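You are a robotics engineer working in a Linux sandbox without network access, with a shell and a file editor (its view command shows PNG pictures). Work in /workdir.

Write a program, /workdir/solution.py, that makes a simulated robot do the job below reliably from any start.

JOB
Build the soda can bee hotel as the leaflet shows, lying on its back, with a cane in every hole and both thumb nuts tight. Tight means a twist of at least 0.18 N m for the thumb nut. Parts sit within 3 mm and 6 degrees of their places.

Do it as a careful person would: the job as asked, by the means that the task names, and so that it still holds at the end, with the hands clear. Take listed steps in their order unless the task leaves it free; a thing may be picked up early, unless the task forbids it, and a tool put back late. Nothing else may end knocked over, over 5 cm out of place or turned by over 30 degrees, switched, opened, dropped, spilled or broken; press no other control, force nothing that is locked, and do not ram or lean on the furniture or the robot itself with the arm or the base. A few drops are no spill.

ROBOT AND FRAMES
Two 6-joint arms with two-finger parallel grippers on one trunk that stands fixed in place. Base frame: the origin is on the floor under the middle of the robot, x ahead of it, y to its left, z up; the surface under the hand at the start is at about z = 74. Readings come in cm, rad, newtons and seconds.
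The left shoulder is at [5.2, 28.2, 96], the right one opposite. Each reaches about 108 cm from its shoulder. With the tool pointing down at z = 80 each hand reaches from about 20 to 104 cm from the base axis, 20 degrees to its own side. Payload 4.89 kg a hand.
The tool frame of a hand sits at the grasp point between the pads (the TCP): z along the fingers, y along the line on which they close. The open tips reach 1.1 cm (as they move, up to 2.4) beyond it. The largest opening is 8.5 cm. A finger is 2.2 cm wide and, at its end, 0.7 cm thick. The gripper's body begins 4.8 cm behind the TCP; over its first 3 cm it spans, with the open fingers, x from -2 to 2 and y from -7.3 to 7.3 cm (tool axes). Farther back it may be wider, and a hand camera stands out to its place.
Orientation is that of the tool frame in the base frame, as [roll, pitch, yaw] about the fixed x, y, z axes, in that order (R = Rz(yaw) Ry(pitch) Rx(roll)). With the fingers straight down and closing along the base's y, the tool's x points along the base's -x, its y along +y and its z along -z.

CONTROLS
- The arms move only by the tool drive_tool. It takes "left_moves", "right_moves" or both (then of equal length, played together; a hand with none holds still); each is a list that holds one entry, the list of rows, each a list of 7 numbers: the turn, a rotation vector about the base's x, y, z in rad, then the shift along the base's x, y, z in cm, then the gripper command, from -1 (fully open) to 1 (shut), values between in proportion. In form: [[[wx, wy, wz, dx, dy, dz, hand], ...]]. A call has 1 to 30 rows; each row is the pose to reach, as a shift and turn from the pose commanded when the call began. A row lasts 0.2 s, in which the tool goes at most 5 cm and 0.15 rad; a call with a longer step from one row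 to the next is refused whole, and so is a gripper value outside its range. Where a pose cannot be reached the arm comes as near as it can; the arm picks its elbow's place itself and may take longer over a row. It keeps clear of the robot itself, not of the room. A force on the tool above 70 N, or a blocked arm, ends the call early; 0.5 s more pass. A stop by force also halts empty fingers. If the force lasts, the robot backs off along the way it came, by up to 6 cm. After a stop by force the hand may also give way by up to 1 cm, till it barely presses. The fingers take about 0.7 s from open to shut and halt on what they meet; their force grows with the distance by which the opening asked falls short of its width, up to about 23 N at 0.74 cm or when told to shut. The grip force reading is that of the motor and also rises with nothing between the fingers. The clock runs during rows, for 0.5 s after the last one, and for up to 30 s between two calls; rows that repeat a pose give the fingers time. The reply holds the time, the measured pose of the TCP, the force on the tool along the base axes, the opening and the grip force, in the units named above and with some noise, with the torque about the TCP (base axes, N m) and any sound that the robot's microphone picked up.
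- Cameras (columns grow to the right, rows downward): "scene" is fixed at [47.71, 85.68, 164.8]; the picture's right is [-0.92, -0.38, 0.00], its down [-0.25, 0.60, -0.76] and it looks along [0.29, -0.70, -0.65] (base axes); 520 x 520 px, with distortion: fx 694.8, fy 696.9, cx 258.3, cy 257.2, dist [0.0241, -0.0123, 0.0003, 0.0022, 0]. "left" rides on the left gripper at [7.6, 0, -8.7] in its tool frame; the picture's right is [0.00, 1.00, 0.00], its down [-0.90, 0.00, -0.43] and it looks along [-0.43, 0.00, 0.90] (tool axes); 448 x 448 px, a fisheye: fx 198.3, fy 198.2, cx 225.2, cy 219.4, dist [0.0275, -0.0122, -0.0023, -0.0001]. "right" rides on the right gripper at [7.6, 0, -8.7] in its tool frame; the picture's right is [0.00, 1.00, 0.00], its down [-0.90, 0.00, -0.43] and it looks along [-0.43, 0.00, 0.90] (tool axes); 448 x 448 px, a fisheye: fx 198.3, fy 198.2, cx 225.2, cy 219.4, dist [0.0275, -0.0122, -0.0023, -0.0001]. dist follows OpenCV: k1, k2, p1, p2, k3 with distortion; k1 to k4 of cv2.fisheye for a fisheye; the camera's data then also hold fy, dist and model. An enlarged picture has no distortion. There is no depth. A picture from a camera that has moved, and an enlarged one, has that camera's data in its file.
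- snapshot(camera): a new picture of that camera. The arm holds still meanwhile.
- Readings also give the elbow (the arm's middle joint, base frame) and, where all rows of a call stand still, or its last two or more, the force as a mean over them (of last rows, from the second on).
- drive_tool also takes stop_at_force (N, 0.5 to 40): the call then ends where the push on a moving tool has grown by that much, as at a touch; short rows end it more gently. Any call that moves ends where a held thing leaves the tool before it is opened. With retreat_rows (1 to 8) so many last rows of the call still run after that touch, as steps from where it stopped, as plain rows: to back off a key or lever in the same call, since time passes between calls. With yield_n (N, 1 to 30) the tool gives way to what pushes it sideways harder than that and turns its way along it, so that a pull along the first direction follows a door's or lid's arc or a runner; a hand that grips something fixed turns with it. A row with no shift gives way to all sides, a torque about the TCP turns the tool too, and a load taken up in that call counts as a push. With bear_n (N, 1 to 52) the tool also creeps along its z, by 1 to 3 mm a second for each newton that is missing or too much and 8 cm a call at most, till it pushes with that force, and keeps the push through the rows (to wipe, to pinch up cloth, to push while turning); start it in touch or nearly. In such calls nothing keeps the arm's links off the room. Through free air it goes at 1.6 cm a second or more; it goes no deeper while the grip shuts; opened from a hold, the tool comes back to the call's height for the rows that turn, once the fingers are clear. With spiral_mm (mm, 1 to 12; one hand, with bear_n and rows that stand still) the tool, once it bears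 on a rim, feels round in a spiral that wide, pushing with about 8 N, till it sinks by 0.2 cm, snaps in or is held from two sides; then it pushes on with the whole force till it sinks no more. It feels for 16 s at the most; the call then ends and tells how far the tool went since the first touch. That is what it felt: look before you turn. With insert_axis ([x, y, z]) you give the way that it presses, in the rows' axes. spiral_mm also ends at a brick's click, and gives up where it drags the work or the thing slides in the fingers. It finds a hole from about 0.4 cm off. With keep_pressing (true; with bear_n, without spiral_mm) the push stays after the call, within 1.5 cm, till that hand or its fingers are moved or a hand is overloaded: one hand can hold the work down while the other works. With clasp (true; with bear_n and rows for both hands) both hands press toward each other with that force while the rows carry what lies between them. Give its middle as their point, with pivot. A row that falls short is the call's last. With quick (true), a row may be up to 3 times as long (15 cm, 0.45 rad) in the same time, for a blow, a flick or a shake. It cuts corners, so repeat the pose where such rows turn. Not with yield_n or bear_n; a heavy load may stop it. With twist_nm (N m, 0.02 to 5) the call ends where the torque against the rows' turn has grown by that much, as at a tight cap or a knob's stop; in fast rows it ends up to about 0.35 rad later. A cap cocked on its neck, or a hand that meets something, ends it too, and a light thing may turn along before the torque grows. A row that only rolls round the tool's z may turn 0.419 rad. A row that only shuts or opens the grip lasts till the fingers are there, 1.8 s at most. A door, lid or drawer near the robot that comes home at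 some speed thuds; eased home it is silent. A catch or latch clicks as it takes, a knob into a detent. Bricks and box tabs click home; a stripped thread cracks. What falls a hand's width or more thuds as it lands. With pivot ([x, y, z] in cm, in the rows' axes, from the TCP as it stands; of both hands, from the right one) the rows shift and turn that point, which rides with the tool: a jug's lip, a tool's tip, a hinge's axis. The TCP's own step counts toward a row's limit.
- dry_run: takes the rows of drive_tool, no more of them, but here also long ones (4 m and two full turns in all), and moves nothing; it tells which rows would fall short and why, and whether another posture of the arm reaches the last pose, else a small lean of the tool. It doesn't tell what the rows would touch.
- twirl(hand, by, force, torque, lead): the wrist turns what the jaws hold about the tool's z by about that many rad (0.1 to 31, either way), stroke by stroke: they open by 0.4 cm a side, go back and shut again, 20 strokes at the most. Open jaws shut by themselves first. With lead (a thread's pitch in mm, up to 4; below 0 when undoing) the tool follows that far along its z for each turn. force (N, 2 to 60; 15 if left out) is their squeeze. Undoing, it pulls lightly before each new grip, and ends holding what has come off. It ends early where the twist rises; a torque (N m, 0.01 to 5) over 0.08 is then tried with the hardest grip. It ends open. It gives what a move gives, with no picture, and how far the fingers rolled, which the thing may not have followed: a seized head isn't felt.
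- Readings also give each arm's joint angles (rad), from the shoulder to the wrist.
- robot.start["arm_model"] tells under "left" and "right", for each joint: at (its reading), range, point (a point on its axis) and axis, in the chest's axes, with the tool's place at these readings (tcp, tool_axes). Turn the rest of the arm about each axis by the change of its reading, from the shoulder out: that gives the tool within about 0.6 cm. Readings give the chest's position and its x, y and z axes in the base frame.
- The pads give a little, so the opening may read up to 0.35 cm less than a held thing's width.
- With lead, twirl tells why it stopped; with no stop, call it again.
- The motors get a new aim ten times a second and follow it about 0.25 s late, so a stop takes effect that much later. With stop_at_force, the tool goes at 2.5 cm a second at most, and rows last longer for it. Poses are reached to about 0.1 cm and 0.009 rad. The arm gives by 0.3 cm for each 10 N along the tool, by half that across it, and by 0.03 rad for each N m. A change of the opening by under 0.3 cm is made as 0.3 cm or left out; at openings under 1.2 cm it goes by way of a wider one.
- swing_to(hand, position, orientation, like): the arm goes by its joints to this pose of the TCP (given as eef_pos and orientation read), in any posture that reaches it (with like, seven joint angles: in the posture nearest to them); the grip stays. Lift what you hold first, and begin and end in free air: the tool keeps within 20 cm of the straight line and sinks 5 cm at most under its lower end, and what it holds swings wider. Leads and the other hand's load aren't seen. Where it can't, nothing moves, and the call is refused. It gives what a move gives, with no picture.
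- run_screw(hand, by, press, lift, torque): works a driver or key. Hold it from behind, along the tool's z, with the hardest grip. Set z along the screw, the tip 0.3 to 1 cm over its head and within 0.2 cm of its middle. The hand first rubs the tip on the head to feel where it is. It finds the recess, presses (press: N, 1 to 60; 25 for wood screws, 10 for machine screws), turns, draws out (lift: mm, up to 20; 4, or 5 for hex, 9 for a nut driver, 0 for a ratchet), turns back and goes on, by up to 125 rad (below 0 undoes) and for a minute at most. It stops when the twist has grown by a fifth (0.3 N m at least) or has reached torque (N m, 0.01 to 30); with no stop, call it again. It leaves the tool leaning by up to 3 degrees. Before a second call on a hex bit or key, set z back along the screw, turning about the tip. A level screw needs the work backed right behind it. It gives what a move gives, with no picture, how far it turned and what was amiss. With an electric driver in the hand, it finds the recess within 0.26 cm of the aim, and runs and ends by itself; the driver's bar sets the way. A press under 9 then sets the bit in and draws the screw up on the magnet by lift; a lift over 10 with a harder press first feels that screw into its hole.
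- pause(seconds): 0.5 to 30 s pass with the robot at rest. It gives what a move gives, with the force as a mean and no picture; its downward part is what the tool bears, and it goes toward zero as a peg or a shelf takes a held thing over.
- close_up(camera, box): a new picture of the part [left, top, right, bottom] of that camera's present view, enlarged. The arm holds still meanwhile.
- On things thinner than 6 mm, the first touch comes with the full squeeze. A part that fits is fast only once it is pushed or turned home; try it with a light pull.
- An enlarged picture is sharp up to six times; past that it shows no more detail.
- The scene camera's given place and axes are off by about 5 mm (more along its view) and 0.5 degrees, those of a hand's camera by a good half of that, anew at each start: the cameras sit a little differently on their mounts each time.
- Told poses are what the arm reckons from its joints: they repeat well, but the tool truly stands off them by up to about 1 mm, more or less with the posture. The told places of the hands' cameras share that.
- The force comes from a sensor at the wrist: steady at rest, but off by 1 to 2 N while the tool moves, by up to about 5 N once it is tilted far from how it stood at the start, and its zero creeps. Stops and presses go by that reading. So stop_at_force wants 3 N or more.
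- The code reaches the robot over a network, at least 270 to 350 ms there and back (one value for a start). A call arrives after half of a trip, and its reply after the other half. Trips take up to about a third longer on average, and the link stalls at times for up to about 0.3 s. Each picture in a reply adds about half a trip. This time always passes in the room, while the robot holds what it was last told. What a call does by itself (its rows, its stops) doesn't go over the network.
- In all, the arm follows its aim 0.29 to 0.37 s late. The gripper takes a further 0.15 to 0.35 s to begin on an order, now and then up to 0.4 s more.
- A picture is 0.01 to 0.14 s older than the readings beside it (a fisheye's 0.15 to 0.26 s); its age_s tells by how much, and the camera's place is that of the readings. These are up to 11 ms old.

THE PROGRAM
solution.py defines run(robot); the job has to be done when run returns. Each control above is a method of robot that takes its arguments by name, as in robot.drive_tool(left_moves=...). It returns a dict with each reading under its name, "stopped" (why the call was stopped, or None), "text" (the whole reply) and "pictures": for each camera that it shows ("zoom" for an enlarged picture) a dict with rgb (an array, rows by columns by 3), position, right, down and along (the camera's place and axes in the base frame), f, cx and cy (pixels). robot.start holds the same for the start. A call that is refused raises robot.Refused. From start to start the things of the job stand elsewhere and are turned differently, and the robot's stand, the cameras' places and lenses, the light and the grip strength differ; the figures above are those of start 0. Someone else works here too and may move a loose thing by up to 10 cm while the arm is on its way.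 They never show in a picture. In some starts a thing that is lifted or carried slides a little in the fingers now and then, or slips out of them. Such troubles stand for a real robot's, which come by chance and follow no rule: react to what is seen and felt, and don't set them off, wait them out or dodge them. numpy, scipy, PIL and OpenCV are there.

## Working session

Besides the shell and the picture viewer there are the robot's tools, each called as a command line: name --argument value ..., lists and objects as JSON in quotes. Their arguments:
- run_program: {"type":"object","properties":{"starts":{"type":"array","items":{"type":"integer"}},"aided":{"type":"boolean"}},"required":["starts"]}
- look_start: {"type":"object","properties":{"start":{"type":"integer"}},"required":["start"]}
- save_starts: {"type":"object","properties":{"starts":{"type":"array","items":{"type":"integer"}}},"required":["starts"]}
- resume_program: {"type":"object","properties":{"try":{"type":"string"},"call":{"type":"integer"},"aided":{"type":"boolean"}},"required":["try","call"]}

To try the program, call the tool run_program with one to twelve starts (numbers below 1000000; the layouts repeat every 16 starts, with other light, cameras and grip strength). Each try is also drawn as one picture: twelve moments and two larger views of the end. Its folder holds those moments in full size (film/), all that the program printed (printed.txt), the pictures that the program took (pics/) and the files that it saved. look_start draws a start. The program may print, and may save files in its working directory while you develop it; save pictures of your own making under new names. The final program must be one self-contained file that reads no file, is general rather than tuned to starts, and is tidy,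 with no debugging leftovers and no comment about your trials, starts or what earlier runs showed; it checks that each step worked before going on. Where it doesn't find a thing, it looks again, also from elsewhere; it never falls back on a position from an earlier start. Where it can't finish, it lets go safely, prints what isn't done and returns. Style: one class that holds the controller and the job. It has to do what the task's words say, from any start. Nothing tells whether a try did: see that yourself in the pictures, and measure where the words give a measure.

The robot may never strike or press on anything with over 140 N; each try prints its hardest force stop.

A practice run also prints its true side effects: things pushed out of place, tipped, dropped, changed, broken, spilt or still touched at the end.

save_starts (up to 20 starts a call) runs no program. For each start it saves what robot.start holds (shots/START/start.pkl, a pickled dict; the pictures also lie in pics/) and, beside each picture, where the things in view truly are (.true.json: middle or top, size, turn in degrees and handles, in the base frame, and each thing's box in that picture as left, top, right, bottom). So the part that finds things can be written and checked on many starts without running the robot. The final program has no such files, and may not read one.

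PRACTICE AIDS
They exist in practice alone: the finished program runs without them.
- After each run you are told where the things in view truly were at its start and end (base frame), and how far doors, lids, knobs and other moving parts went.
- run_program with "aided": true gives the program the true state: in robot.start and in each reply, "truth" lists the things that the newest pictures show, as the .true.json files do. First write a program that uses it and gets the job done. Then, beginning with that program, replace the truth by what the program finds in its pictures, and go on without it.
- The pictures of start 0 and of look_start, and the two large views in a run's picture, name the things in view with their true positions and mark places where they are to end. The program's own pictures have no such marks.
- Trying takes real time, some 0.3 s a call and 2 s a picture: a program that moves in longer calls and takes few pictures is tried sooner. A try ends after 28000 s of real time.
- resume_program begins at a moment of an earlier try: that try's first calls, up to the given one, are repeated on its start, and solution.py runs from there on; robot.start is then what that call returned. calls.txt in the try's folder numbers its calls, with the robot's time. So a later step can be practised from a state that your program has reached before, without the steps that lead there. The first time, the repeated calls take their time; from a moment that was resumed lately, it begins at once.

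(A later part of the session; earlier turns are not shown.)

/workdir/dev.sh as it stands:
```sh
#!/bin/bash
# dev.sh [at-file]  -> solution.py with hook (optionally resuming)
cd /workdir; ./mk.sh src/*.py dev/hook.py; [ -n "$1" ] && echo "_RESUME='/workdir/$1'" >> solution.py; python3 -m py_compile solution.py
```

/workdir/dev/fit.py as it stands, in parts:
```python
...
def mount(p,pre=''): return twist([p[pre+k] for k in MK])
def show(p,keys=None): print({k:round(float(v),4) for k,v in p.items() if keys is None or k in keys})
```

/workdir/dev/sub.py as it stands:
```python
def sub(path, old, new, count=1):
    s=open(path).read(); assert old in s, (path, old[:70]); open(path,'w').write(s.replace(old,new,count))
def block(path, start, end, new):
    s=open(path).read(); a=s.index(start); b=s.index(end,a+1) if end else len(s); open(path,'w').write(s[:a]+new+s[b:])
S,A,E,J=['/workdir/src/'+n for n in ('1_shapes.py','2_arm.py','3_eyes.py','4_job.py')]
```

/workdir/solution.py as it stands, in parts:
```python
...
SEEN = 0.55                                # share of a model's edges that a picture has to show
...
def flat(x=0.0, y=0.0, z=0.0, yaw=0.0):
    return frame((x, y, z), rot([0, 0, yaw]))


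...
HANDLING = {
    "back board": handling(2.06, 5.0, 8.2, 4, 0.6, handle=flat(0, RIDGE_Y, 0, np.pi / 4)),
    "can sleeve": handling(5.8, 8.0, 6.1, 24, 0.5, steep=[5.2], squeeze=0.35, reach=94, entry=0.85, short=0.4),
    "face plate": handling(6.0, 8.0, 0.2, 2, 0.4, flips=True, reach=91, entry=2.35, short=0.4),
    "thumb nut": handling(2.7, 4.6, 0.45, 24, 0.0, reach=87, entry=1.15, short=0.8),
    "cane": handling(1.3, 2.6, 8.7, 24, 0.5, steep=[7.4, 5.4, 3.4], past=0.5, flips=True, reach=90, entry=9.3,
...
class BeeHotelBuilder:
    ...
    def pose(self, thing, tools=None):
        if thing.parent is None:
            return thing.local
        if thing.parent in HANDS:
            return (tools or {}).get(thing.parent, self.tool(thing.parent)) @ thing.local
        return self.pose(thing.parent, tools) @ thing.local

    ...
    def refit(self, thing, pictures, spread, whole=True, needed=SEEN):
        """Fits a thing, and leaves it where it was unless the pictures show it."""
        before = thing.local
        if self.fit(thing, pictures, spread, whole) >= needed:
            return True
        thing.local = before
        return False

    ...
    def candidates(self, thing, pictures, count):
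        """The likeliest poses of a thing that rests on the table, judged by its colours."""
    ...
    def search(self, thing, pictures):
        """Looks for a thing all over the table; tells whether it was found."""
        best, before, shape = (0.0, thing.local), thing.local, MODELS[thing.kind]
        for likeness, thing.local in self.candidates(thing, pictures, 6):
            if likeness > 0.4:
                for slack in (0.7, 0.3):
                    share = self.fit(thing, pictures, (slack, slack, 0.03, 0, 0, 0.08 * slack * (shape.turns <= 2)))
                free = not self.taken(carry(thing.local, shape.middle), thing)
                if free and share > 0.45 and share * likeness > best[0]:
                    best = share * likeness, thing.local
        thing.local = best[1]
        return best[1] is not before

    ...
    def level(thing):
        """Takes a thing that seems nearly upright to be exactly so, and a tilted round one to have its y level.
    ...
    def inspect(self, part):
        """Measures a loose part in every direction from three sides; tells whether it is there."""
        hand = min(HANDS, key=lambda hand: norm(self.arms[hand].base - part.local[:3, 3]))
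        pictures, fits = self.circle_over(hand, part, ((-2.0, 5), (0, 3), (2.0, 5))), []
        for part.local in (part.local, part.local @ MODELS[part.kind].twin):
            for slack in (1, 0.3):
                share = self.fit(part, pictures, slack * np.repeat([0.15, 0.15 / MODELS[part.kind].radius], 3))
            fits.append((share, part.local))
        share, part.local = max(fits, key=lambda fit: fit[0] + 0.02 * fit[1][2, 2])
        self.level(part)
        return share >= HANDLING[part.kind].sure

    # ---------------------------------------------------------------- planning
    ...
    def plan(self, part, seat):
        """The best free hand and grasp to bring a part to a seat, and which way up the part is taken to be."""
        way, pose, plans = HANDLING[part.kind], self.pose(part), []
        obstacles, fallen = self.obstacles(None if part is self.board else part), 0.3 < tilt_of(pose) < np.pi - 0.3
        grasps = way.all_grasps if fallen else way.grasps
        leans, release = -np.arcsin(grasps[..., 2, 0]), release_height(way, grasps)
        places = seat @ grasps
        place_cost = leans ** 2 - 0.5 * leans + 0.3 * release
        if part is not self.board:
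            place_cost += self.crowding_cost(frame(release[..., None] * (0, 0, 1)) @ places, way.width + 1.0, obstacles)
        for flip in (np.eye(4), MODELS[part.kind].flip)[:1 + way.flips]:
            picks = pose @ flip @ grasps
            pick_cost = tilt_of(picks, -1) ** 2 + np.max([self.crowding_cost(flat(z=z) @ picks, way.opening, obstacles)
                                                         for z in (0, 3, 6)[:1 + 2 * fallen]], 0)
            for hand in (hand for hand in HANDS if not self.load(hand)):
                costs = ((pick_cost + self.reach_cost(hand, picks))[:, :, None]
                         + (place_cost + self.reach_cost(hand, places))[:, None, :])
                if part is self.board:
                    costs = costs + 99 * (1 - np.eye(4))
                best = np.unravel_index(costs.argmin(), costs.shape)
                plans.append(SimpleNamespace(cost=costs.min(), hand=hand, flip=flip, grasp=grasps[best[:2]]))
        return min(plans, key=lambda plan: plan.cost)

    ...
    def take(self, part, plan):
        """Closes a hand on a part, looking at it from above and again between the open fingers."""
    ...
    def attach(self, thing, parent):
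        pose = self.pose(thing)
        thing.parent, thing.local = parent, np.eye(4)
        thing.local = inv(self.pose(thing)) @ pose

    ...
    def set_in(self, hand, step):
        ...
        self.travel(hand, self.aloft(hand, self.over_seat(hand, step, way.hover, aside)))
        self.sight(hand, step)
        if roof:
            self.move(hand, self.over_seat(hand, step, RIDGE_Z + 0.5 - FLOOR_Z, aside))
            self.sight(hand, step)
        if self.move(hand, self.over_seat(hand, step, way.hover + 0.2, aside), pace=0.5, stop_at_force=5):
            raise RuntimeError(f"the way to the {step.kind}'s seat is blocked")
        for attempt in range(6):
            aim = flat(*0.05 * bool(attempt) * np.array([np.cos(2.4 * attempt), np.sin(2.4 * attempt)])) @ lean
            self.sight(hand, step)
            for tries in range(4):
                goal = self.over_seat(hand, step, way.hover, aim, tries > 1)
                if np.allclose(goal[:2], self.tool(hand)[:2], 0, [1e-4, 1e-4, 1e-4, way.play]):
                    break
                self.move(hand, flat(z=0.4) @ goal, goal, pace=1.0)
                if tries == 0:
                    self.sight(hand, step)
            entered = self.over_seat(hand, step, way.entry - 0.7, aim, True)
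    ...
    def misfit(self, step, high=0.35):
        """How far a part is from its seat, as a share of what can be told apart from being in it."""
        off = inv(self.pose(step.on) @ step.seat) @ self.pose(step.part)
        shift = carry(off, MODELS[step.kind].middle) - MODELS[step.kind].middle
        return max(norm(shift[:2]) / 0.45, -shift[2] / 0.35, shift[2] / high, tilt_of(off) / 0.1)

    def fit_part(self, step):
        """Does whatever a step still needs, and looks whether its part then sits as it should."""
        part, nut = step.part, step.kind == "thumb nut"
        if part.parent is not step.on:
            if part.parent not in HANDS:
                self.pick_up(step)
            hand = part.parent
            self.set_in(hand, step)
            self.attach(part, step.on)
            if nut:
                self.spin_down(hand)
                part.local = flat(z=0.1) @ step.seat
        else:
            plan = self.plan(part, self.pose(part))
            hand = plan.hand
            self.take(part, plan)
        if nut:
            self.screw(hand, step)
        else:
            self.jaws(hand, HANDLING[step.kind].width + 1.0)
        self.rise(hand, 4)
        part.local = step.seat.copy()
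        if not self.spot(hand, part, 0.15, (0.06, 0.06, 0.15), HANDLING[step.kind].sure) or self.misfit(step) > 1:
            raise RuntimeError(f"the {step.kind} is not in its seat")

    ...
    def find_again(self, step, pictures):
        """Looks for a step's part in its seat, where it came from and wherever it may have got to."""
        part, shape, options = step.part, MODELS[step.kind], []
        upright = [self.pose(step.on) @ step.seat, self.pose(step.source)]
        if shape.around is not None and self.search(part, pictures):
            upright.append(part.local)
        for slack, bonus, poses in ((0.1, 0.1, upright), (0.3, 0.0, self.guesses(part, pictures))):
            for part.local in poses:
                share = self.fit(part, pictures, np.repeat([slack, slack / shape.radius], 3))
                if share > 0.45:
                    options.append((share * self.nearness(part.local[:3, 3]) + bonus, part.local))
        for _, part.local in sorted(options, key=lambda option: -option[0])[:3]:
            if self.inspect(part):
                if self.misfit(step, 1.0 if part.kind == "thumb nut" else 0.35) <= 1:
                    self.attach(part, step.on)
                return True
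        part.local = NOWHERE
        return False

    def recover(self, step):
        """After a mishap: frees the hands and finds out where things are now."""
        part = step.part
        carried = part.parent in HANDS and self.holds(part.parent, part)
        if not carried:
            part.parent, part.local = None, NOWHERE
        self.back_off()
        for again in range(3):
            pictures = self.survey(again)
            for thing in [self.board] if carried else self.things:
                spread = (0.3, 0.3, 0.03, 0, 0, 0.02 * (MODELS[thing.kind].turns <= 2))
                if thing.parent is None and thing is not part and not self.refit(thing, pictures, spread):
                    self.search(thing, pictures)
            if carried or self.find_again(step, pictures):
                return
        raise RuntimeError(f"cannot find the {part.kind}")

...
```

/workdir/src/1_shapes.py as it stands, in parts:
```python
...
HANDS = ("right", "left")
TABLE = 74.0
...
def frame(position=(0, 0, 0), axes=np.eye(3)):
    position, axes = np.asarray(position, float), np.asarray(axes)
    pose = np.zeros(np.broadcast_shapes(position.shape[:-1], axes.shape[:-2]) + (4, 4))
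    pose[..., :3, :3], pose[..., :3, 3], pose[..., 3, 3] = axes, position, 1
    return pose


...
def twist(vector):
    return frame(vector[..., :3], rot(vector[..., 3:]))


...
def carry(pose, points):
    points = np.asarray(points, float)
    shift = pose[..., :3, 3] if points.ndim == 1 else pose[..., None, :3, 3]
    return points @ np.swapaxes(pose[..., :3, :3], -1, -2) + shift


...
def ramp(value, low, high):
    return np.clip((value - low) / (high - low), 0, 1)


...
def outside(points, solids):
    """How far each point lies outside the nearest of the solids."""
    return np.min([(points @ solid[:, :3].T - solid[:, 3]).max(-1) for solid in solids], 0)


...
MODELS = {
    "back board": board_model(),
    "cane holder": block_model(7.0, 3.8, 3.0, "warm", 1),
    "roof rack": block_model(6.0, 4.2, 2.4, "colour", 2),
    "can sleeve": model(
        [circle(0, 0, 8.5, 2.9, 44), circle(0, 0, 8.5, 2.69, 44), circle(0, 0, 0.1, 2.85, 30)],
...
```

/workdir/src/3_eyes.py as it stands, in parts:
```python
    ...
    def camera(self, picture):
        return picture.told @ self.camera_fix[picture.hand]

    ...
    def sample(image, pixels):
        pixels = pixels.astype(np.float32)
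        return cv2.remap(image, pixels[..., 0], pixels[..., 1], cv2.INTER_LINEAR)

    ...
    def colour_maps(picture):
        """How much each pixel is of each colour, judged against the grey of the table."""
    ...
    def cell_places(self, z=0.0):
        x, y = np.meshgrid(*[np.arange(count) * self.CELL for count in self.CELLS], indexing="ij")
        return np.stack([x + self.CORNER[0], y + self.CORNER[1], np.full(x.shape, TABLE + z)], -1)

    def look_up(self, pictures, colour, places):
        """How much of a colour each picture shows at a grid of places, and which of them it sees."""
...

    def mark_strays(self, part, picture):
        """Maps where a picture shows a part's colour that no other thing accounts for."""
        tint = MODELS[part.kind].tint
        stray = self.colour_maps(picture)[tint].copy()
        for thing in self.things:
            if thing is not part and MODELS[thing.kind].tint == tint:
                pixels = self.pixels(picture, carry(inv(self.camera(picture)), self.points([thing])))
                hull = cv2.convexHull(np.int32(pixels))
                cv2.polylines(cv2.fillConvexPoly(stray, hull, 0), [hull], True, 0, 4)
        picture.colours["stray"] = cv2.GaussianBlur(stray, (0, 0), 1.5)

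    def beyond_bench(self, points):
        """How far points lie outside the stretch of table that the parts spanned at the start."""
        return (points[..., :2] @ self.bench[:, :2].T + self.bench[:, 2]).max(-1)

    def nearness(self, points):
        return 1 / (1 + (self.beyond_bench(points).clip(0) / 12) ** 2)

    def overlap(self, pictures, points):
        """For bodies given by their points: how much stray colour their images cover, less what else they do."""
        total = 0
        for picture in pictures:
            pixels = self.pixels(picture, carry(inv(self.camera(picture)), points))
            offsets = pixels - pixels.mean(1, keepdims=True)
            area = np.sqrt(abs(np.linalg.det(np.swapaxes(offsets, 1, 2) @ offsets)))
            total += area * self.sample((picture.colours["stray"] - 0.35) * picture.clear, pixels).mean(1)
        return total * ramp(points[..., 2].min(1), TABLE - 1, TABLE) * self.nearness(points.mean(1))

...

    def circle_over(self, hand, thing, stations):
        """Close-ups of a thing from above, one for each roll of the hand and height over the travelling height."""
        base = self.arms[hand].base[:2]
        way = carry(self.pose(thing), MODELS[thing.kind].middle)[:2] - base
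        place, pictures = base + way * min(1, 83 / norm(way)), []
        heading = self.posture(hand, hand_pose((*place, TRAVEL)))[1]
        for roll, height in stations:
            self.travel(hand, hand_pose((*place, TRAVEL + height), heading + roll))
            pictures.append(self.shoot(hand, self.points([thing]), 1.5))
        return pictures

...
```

```bash
cd /workdir && cat > /tmp/e.py <<'EOF'
exec(open('/workdir/dev/sub.py').read())
block(E,'    def mark_strays(','    def beyond_bench(','''    def mark_strays(self, part, picture):
        """Maps where a picture shows a part's colour, for and against, leaving out other things of that colour."""
        tint = MODELS[part.kind].tint
        stray = self.colour_maps(picture)[tint] - np.float32(0.35)
        for thing in self.things:
            if thing is not part and MODELS[thing.kind].tint == tint:
                pixels = self.pixels(picture, carry(inv(self.camera(picture)), self.points([thing])))
                hull = cv2.convexHull(np.int32(pixels))
                cv2.polylines(cv2.fillConvexPoly(stray, hull, -0.05), [hull], True, -0.05, 4)
        picture.colours["stray"] = cv2.GaussianBlur(stray, (0, 0), 1.5)

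''')
block(E,'    def overlap(','    def circle_over(','''    def relief(self):
        """For each cell of the table, the height of the highest thing at or next to it."""
        heights = np.full(self.CELLS, TABLE, np.float32)
        points = self.points(thing for thing in self.things if thing.parent not in HANDS)
        np.maximum.at(heights, self.cells_of(points), points[:, 2])
        return cv2.dilate(heights, np.ones((7, 7)))

    def cells_of(self, points):
        cells = np.round((points[..., :2] - self.CORNER) / self.CELL).astype(int).clip(0, np.array(self.CELLS) - 1)
        return cells[..., 0], cells[..., 1]

    def likeness(self, pictures, relief, points):
        """For bodies given by their points: how well they cover the stray colour while they rest on something."""
        total = 0
        for picture in pictures:
            seen = carry(inv(self.camera(picture)), points)
            pixels = self.pixels(picture, seen)
            offsets = (pixels - pixels.mean(1, keepdims=True)) * seen[..., 2:].mean(1, keepdims=True) / picture.f
            area = np.sqrt(abs(np.linalg.det(np.swapaxes(offsets, 1, 2) @ offsets)))
            total += area * self.sample(picture.colours["stray"] * picture.clear, pixels).mean(1)
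        afloat = (points[..., 2] - relief[self.cells_of(points)]).min(1)
        return (total * ramp(points[..., 2].min(1), TABLE - 1, TABLE) * ramp(-afloat, -3, -0.5)
                * self.nearness(points.mean(1)))

    def guesses(self, part, pictures, count=3):
        """Poses at any tilt in which a part best explains the stray colour, bred from random ones."""
        for picture in pictures:
            self.mark_strays(part, picture)
        shape, relief, chance, found = MODELS[part.kind], self.relief(), np.random.default_rng(0), []
        body = chance.uniform(shape.points.min(0), shape.points.max(0), (600, 3))
        body = body[outside(body, shape.solids) < 0][:100] - shape.middle
        scatter = np.r_[0.3 + 0.1 * np.ptp(body, axis=0), 0.3, 0.3, 0.3]
        places = np.vstack([self.cell_places(z)[::2, ::2] for z in np.arange(0.7, 14, 0.9)])
        maps, valid = self.look_up(pictures, "stray", places)
        weights = ((maps * valid).sum(0).clip(0) / (valid.sum(0) + 1)) ** 4 * self.nearness(places)
        weights = (weights * (places[..., 2] < relief[self.cells_of(places)] + shape.radius + 0.5)).ravel() + 1e-9
        places = places.reshape(-1, 3)
        for _ in range(count):
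            poses = frame(chance.choice(places, 6000, p=weights / weights.sum()),
                          Rotation.from_quat(chance.normal(size=(6000, 4))).as_matrix())
            for step in np.geomspace(1, 0.06, 14):
                best = poses[np.argsort(-self.likeness(pictures, relief, carry(poses, body)))[:60]]
                poses = np.vstack([best, best.repeat(20, 0) @ twist(step * scatter * chance.normal(size=(1200, 6)))])
            found.append(best[0] @ frame(-shape.middle))
            weights[norm(places - best[0, :3, 3], axis=1) < shape.radius + 2] = 1e-9
        return found

''')
EOF
python3 /tmp/e.py && sed -i 's/Pool(4)/Pool(2)/' dev/t_lost.py && OMP_NUM_THREADS=1 timeout 570 python3 dev/t_lost.py 024
```

```text
024_start0 c105 cane true [92.6, 27.1, 74.7] tilt 90 (5s)
    * [92.1 27.  74.8] tilt 92 -> [92.5 27.  74.5] tilt 89 0.77
      [101.4   2.6  78.7] tilt 34 -> [101.2   2.2  78.5] tilt 38 0.53
      [98.8 13.8 79.3] tilt 158 -> [98.9 14.3 80. ] tilt 153 0.57
024_start0 c167 cane true [78.4, 20.7, 82.2] tilt 0 (5s)
      [100.6   2.9  78.9] tilt 147 -> [100.4   2.7  78.8] tilt 143 0.62
    * [78.1 20.4 82.6] tilt 176 -> [78.2 20.6 82.4] tilt 178 0.88
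      [98.8 13.9 79.3] tilt 157 -> [98.6 13.4 79.4] tilt 151 0.58
024_start0 c257 cane true [65.8, -24.2, 74.7] tilt 90 (5s)
    * [ 65.8 -24.3  74.6] tilt 91 -> [ 65.7 -24.1  74.5] tilt 92 0.81
      [101.4   2.6  78.9] tilt 29 -> [101.2   2.3  78.7] tilt 35 0.64
      [98.9 13.8 79.2] tilt 157 -> [99.  14.2 80.1] tilt 154 0.59
024_start1 c87 face plate true [70.0, -7.7, 74.6] tilt 0 (5s)
    * [69.8 -7.7 75. ] tilt 170 -> [70.1 -7.7 74.7] tilt 167 0.68
      [ 87.6 -58.8  77.5] tilt 139 -> [ 87.4 -58.9  77.7] tilt 138 0.40
      [ 76.5 -60.   77.2] tilt 107 -> [ 76.5 -60.3  77.5] tilt 109 0.47
024_start1 c161 cane true [69.6, 6.6, 74.7] tilt 90 (5s)
    * [69.4  6.5 74.9] tilt 91 -> [69.5  6.5 74.8] tilt 91 0.86
      [ 89.1 -54.8  77.8] tilt 49 -> [ 88.6 -55.1  77.7] tilt 50 0.40
      [82.8 23.8 73.2] tilt 99 -> [81.8 23.1 72.5] tilt 108 0.97
024_start1 c219 cane true [79.4, 11.3, 82.2] tilt 0 (5s)
    * [79.3 11.3 82.5] tilt 180 -> [79.4 11.4 82.2] tilt 180 0.82
      [ 89.2 -54.5  78.1] tilt 46 -> [ 88.5 -54.9  78. ] tilt 51 0.36
    * [79.5 11.3 82.3] tilt 0 -> [79.4 11.4 82.2] tilt 0 0.83
024_start1 c405 cane true [80.3, 12.9, 82.2] tilt 0 (5s)
    * [80.5 12.8 81.5] tilt 4 -> [80.3 12.9 82.2] tilt 0 0.76
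      [82.5 14.7 77.9] tilt 92 -> [82.8 14.5 77.5] tilt 89 0.55
      [ 89.2 -54.4  78. ] tilt 46 -> [ 88.6 -55.1  77.8] tilt 51 0.37
024_start2 c50 can sleeve true [70.2, 22.8, 78.2] tilt 0 (5s)
      [69.9 21.8 78.2] tilt 134 -> [70.9 21.7 78.2] tilt 137 0.29
      [99.6 -2.1 78.9] tilt 149 -> [98.9 -2.3 78.4] tilt 151 0.67
      [ 82.5 -53.6  77.9] tilt 71 -> [ 83.2 -52.8  77.8] tilt 72 0.35
024_start2 c139 cane true [76.6, 14.0, 74.7] tilt 90 (5s)
    * [76.8 14.1 74.5] tilt 90 -> [76.6 14.  74.5] tilt 90 0.84
      [97.3 -1.4 79. ] tilt 34 -> [97.3 -0.1 78.9] tilt 24 0.60
      [96.5  8.5 78.4] tilt 136 -> [96.5  8.5 78. ] tilt 139 0.56
024_start2 c207 cane true [89.6, 11.6, 74.6] tilt 90 (5s)
    * [89.7 11.7 74.7] tilt 93 -> [89.7 11.6 74.4] tilt 89 0.84
      [97.4 -1.4 78.9] tilt 34 -> [97.3 -0.3 78.6] tilt 24 0.59
      [96.6  8.5 78.3] tilt 135 -> [96.5  8.2 78.3] tilt 139 0.59
024_start2 c267 cane true [89.6, 11.6, 74.6] tilt 90 (5s)
    * [89.8 11.7 74.7] tilt 93 -> [89.7 11.6 74.4] tilt 89 0.83
      [97.3 -1.3 79. ] tilt 34 -> [97.2 -0.3 78.8] tilt 23 0.57
      [96.6  8.5 78.3] tilt 135 -> [96.7  8.5 77.9] tilt 139 0.54
024_start2 c308 cane true [84.8, 19.2, 79.7] tilt 0 (5s)
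    * [84.6 19.3 81.3] tilt 177 -> [84.9 19.3 80. ] tilt 179 0.93
      [97.6 -1.2 78.9] tilt 147 -> [96.9 -1.2 78.9] tilt 134 0.49
      [96.6  8.6 78.3] tilt 135 -> [96.6  8.5 78. ] tilt 138 0.56
024_start3 c112 cane true [89.6, -9.7, 74.7] tilt 90 (5s)
    * [89.7 -9.9 74.8] tilt 94 -> [89.6 -9.7 74.7] tilt 94 0.89
      [101.   -1.   78.7] tilt 141 -> [100.2  -1.1  78. ] tilt 134 0.50
      [99.1 10.  78.6] tilt 41 -> [99.4  9.3 78.5] tilt 44 0.53
/workdir/runs/024_start3 c203 carried
024_start3 c289 cane true [89.7, -9.7, 74.6] tilt 90 (5s)
      [70.7 12.8 74.7] tilt 89 -> [70.7 12.8 74.6] tilt 89 0.91
    * [89.7 -9.9 74.8] tilt 95 -> [89.7 -9.8 74.5] tilt 92 0.88
      [100.9  -1.   78.7] tilt 143 -> [100.7  -1.2  78.4] tilt 137 0.68
024_start4 c132 cane true [82.2, 2.5, 76.1] tilt 90 (5s)
    * [82.1  2.5 76.1] tilt 93 -> [82.2  2.4 76. ] tilt 89 0.85
      [97.1 -3.8 82.7] tilt 143 -> [96.9 -3.9 82.2] tilt 139 0.75
      [100.9  -4.1  78.9] tilt 146 -> [100.5  -4.4  78.4] tilt 139 0.71
024_start4 c193 cane true [81.2, -6.8, 81.1] tilt 0 (5s)
      [97.1 -4.2 82.9] tilt 39 -> [97.  -4.3 82.4] tilt 42 0.78
      [97.4 -3.8 82.2] tilt 144 -> [97.2 -3.8 81.9] tilt 140 0.69
      [100.1  -2.8  78.5] tilt 36 -> [99.4 -2.9 78. ] tilt 43 0.48
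024_start4 c254 cane true [80.4, -4.8, 81.1] tilt 3 (5s)
      [100.5  -3.8  78.7] tilt 142 -> [99.8 -3.7 78.1] tilt 144 0.36
      [94.6 -3.3 85. ] tilt 39 -> [94.  -3.9 84.6] tilt 42 0.46
      [98.7  7.1 78.2] tilt 133 -> [98.6  7.2 78.1] tilt 138 0.51
024_start4 c283 cane true [80.4, -4.8, 81.1] tilt 3 (5s)
      [101.2  -1.5  78.8] tilt 146 -> [100.3  -1.4  78.2] tilt 150 0.55
      [96.8 -2.8 82. ] tilt 139 -> [96.3 -2.5 81.4] tilt 135 0.50
      [94.6 -3.3 84.9] tilt 39 -> [94.  -3.9 84.5] tilt 43 0.54
024_start5 c112 cane true [83.6, 23.0, 79.7] tilt 0 (4s)
    * [83.5 22.9 81. ] tilt 177 -> [83.5 22.9 80.3] tilt 178 0.82
      [96.9 -6.6 83. ] tilt 142 -> [96.6 -6.3 82.4] tilt 136 0.55
      [100.1  -8.2  78.5] tilt 39 -> [99.5 -8.3 78.4] tilt 43 0.47
024_start5 c168 cane true [71.9, 35.9, 0.7] tilt 90 (4s)
      [97.1 -7.1 82.5] tilt 145 -> [96.9 -6.7 81.9] tilt 141 0.69
      [100.2  -7.9  78.3] tilt 39 -> [100.   -7.8  77.8] tilt 43 0.46
      [97.9  1.8 78.9] tilt 146 -> [97.7  1.7 78.9] tilt 138 0.51
024_start5 c392 cane true [71.9, 35.9, 0.7] tilt 90 (4s)
      [ 87.  -13.1  76.9] tilt 120 -> [ 87.1 -13.   76.9] tilt 118 0.82
      [97.3 -7.6 81.4] tilt 141 -> [97.  -8.  81.1] tilt 136 0.70
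      [97.  -7.5 82. ] tilt 38 -> [96.3 -7.3 82. ] tilt 44 0.53
```

```bash
cd /workdir && cat > /tmp/e.py <<'EOF'
exec(open('/workdir/dev/sub.py').read())
sub(J,'''        """Measures a loose part in every direction from three sides; tells whether it is there."""''',
'''        """Measures a loose part in every direction from three sides; gives the share of its edges that show."""''')
sub(J,'''        self.level(part)
        return share >= HANDLING[part.kind].sure
''','''        self.level(part)
        return share
''')
sub(J,'''        place_cost = leans ** 2 - 0.5 * leans + 0.3 * release
''','''        eye_level = carry(grasps, self.mount[HANDS[0]][:3, 3])[..., 2]
        place_cost = leans ** 2 - 0.5 * leans + 0.3 * release + 0.3 * np.maximum(0, 6 - eye_level) ** 2
''')
sub(J,'''            aim = flat(*0.05 * bool(attempt) * np.array([np.cos(2.4 * attempt), np.sin(2.4 * attempt)])) @ lean
''','''            aim = flat(*0.05 * attempt ** 0.6 * np.array([np.cos(2.4 * attempt), np.sin(2.4 * attempt)])) @ lean
''')
sub(J,'''        else:
            plan = self.plan(part, self.pose(part))
            hand = plan.hand
            self.take(part, plan)
        if nut:
''','''        elif nut:
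            plan = self.plan(part, self.pose(part))
            hand = plan.hand
            self.take(part, plan)
        else:
            return
        if nut:
''')
sub(J,'''                if share > 0.45:
                    options.append((share * self.nearness(part.local[:3, 3]) + bonus, part.local))
        for _, part.local in sorted(options, key=lambda option: -option[0])[:3]:
            if self.inspect(part):
                if self.misfit(step, 1.0 if part.kind == "thumb nut" else 0.35) <= 1:
                    self.attach(part, step.on)
                return True
''','''                if share > 0.45 and self.points([part])[:, 2].min() > TABLE - 1.5:
                    options.append((share * self.nearness(part.local[:3, 3]) + bonus, part.local))
        for _, part.local in sorted(options, key=lambda option: -option[0])[:3]:
            share = self.inspect(part)
            seated = self.misfit(step, 1.0 if part.kind == "thumb nut" else 0.35) <= 1
            if share >= (HANDLING[part.kind].sure if seated else SEEN):
                if seated:
                    self.attach(part, step.on)
                return True
''')
sub(J,'''            for thing in [self.board] if carried else self.things:
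                spread = (0.3, 0.3, 0.03, 0, 0, 0.02 * (MODELS[thing.kind].turns <= 2))
                if thing.parent is None and thing is not part and not self.refit(thing, pictures, spread):
                    self.search(thing, pictures)
''','''            for thing in [self.board] if carried else self.things:
                shape = MODELS[thing.kind]
                if thing.parent is None and thing is not part and shape.around is not None:
                    if not self.refit(thing, pictures, (0.3, 0.3, 0.03, 0, 0, 0.02 * (shape.turns <= 2))):
                        self.search(thing, pictures)
''')
sub(E,'''        for likeness, thing.local in self.candidates(thing, pictures, 6):
            if likeness > 0.4:''','''        for match, thing.local in self.candidates(thing, pictures, 6):
            if match > 0.4:''')
sub(E,'''                if free and share > 0.45 and share * likeness > best[0]:
                    best = share * likeness, thing.local''','''                if free and share > 0.45 and share * match > best[0]:
                    best = share * match, thing.local''')
EOF
python3 /tmp/e.py
./dev.sh; cat dev/inject.py >> solution.py; cat >> solution.py <<'EOF'
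_PLAN=lambda r:[('can sleeve',0,1),('face plate',0,2),('thumb nut',int(r.integers(2)),2),('roof board',0,1),('roof board',1,1)]
_TRIES=3
EOF
python3 -m py_compile solution.py
```

```text
(no output)
```

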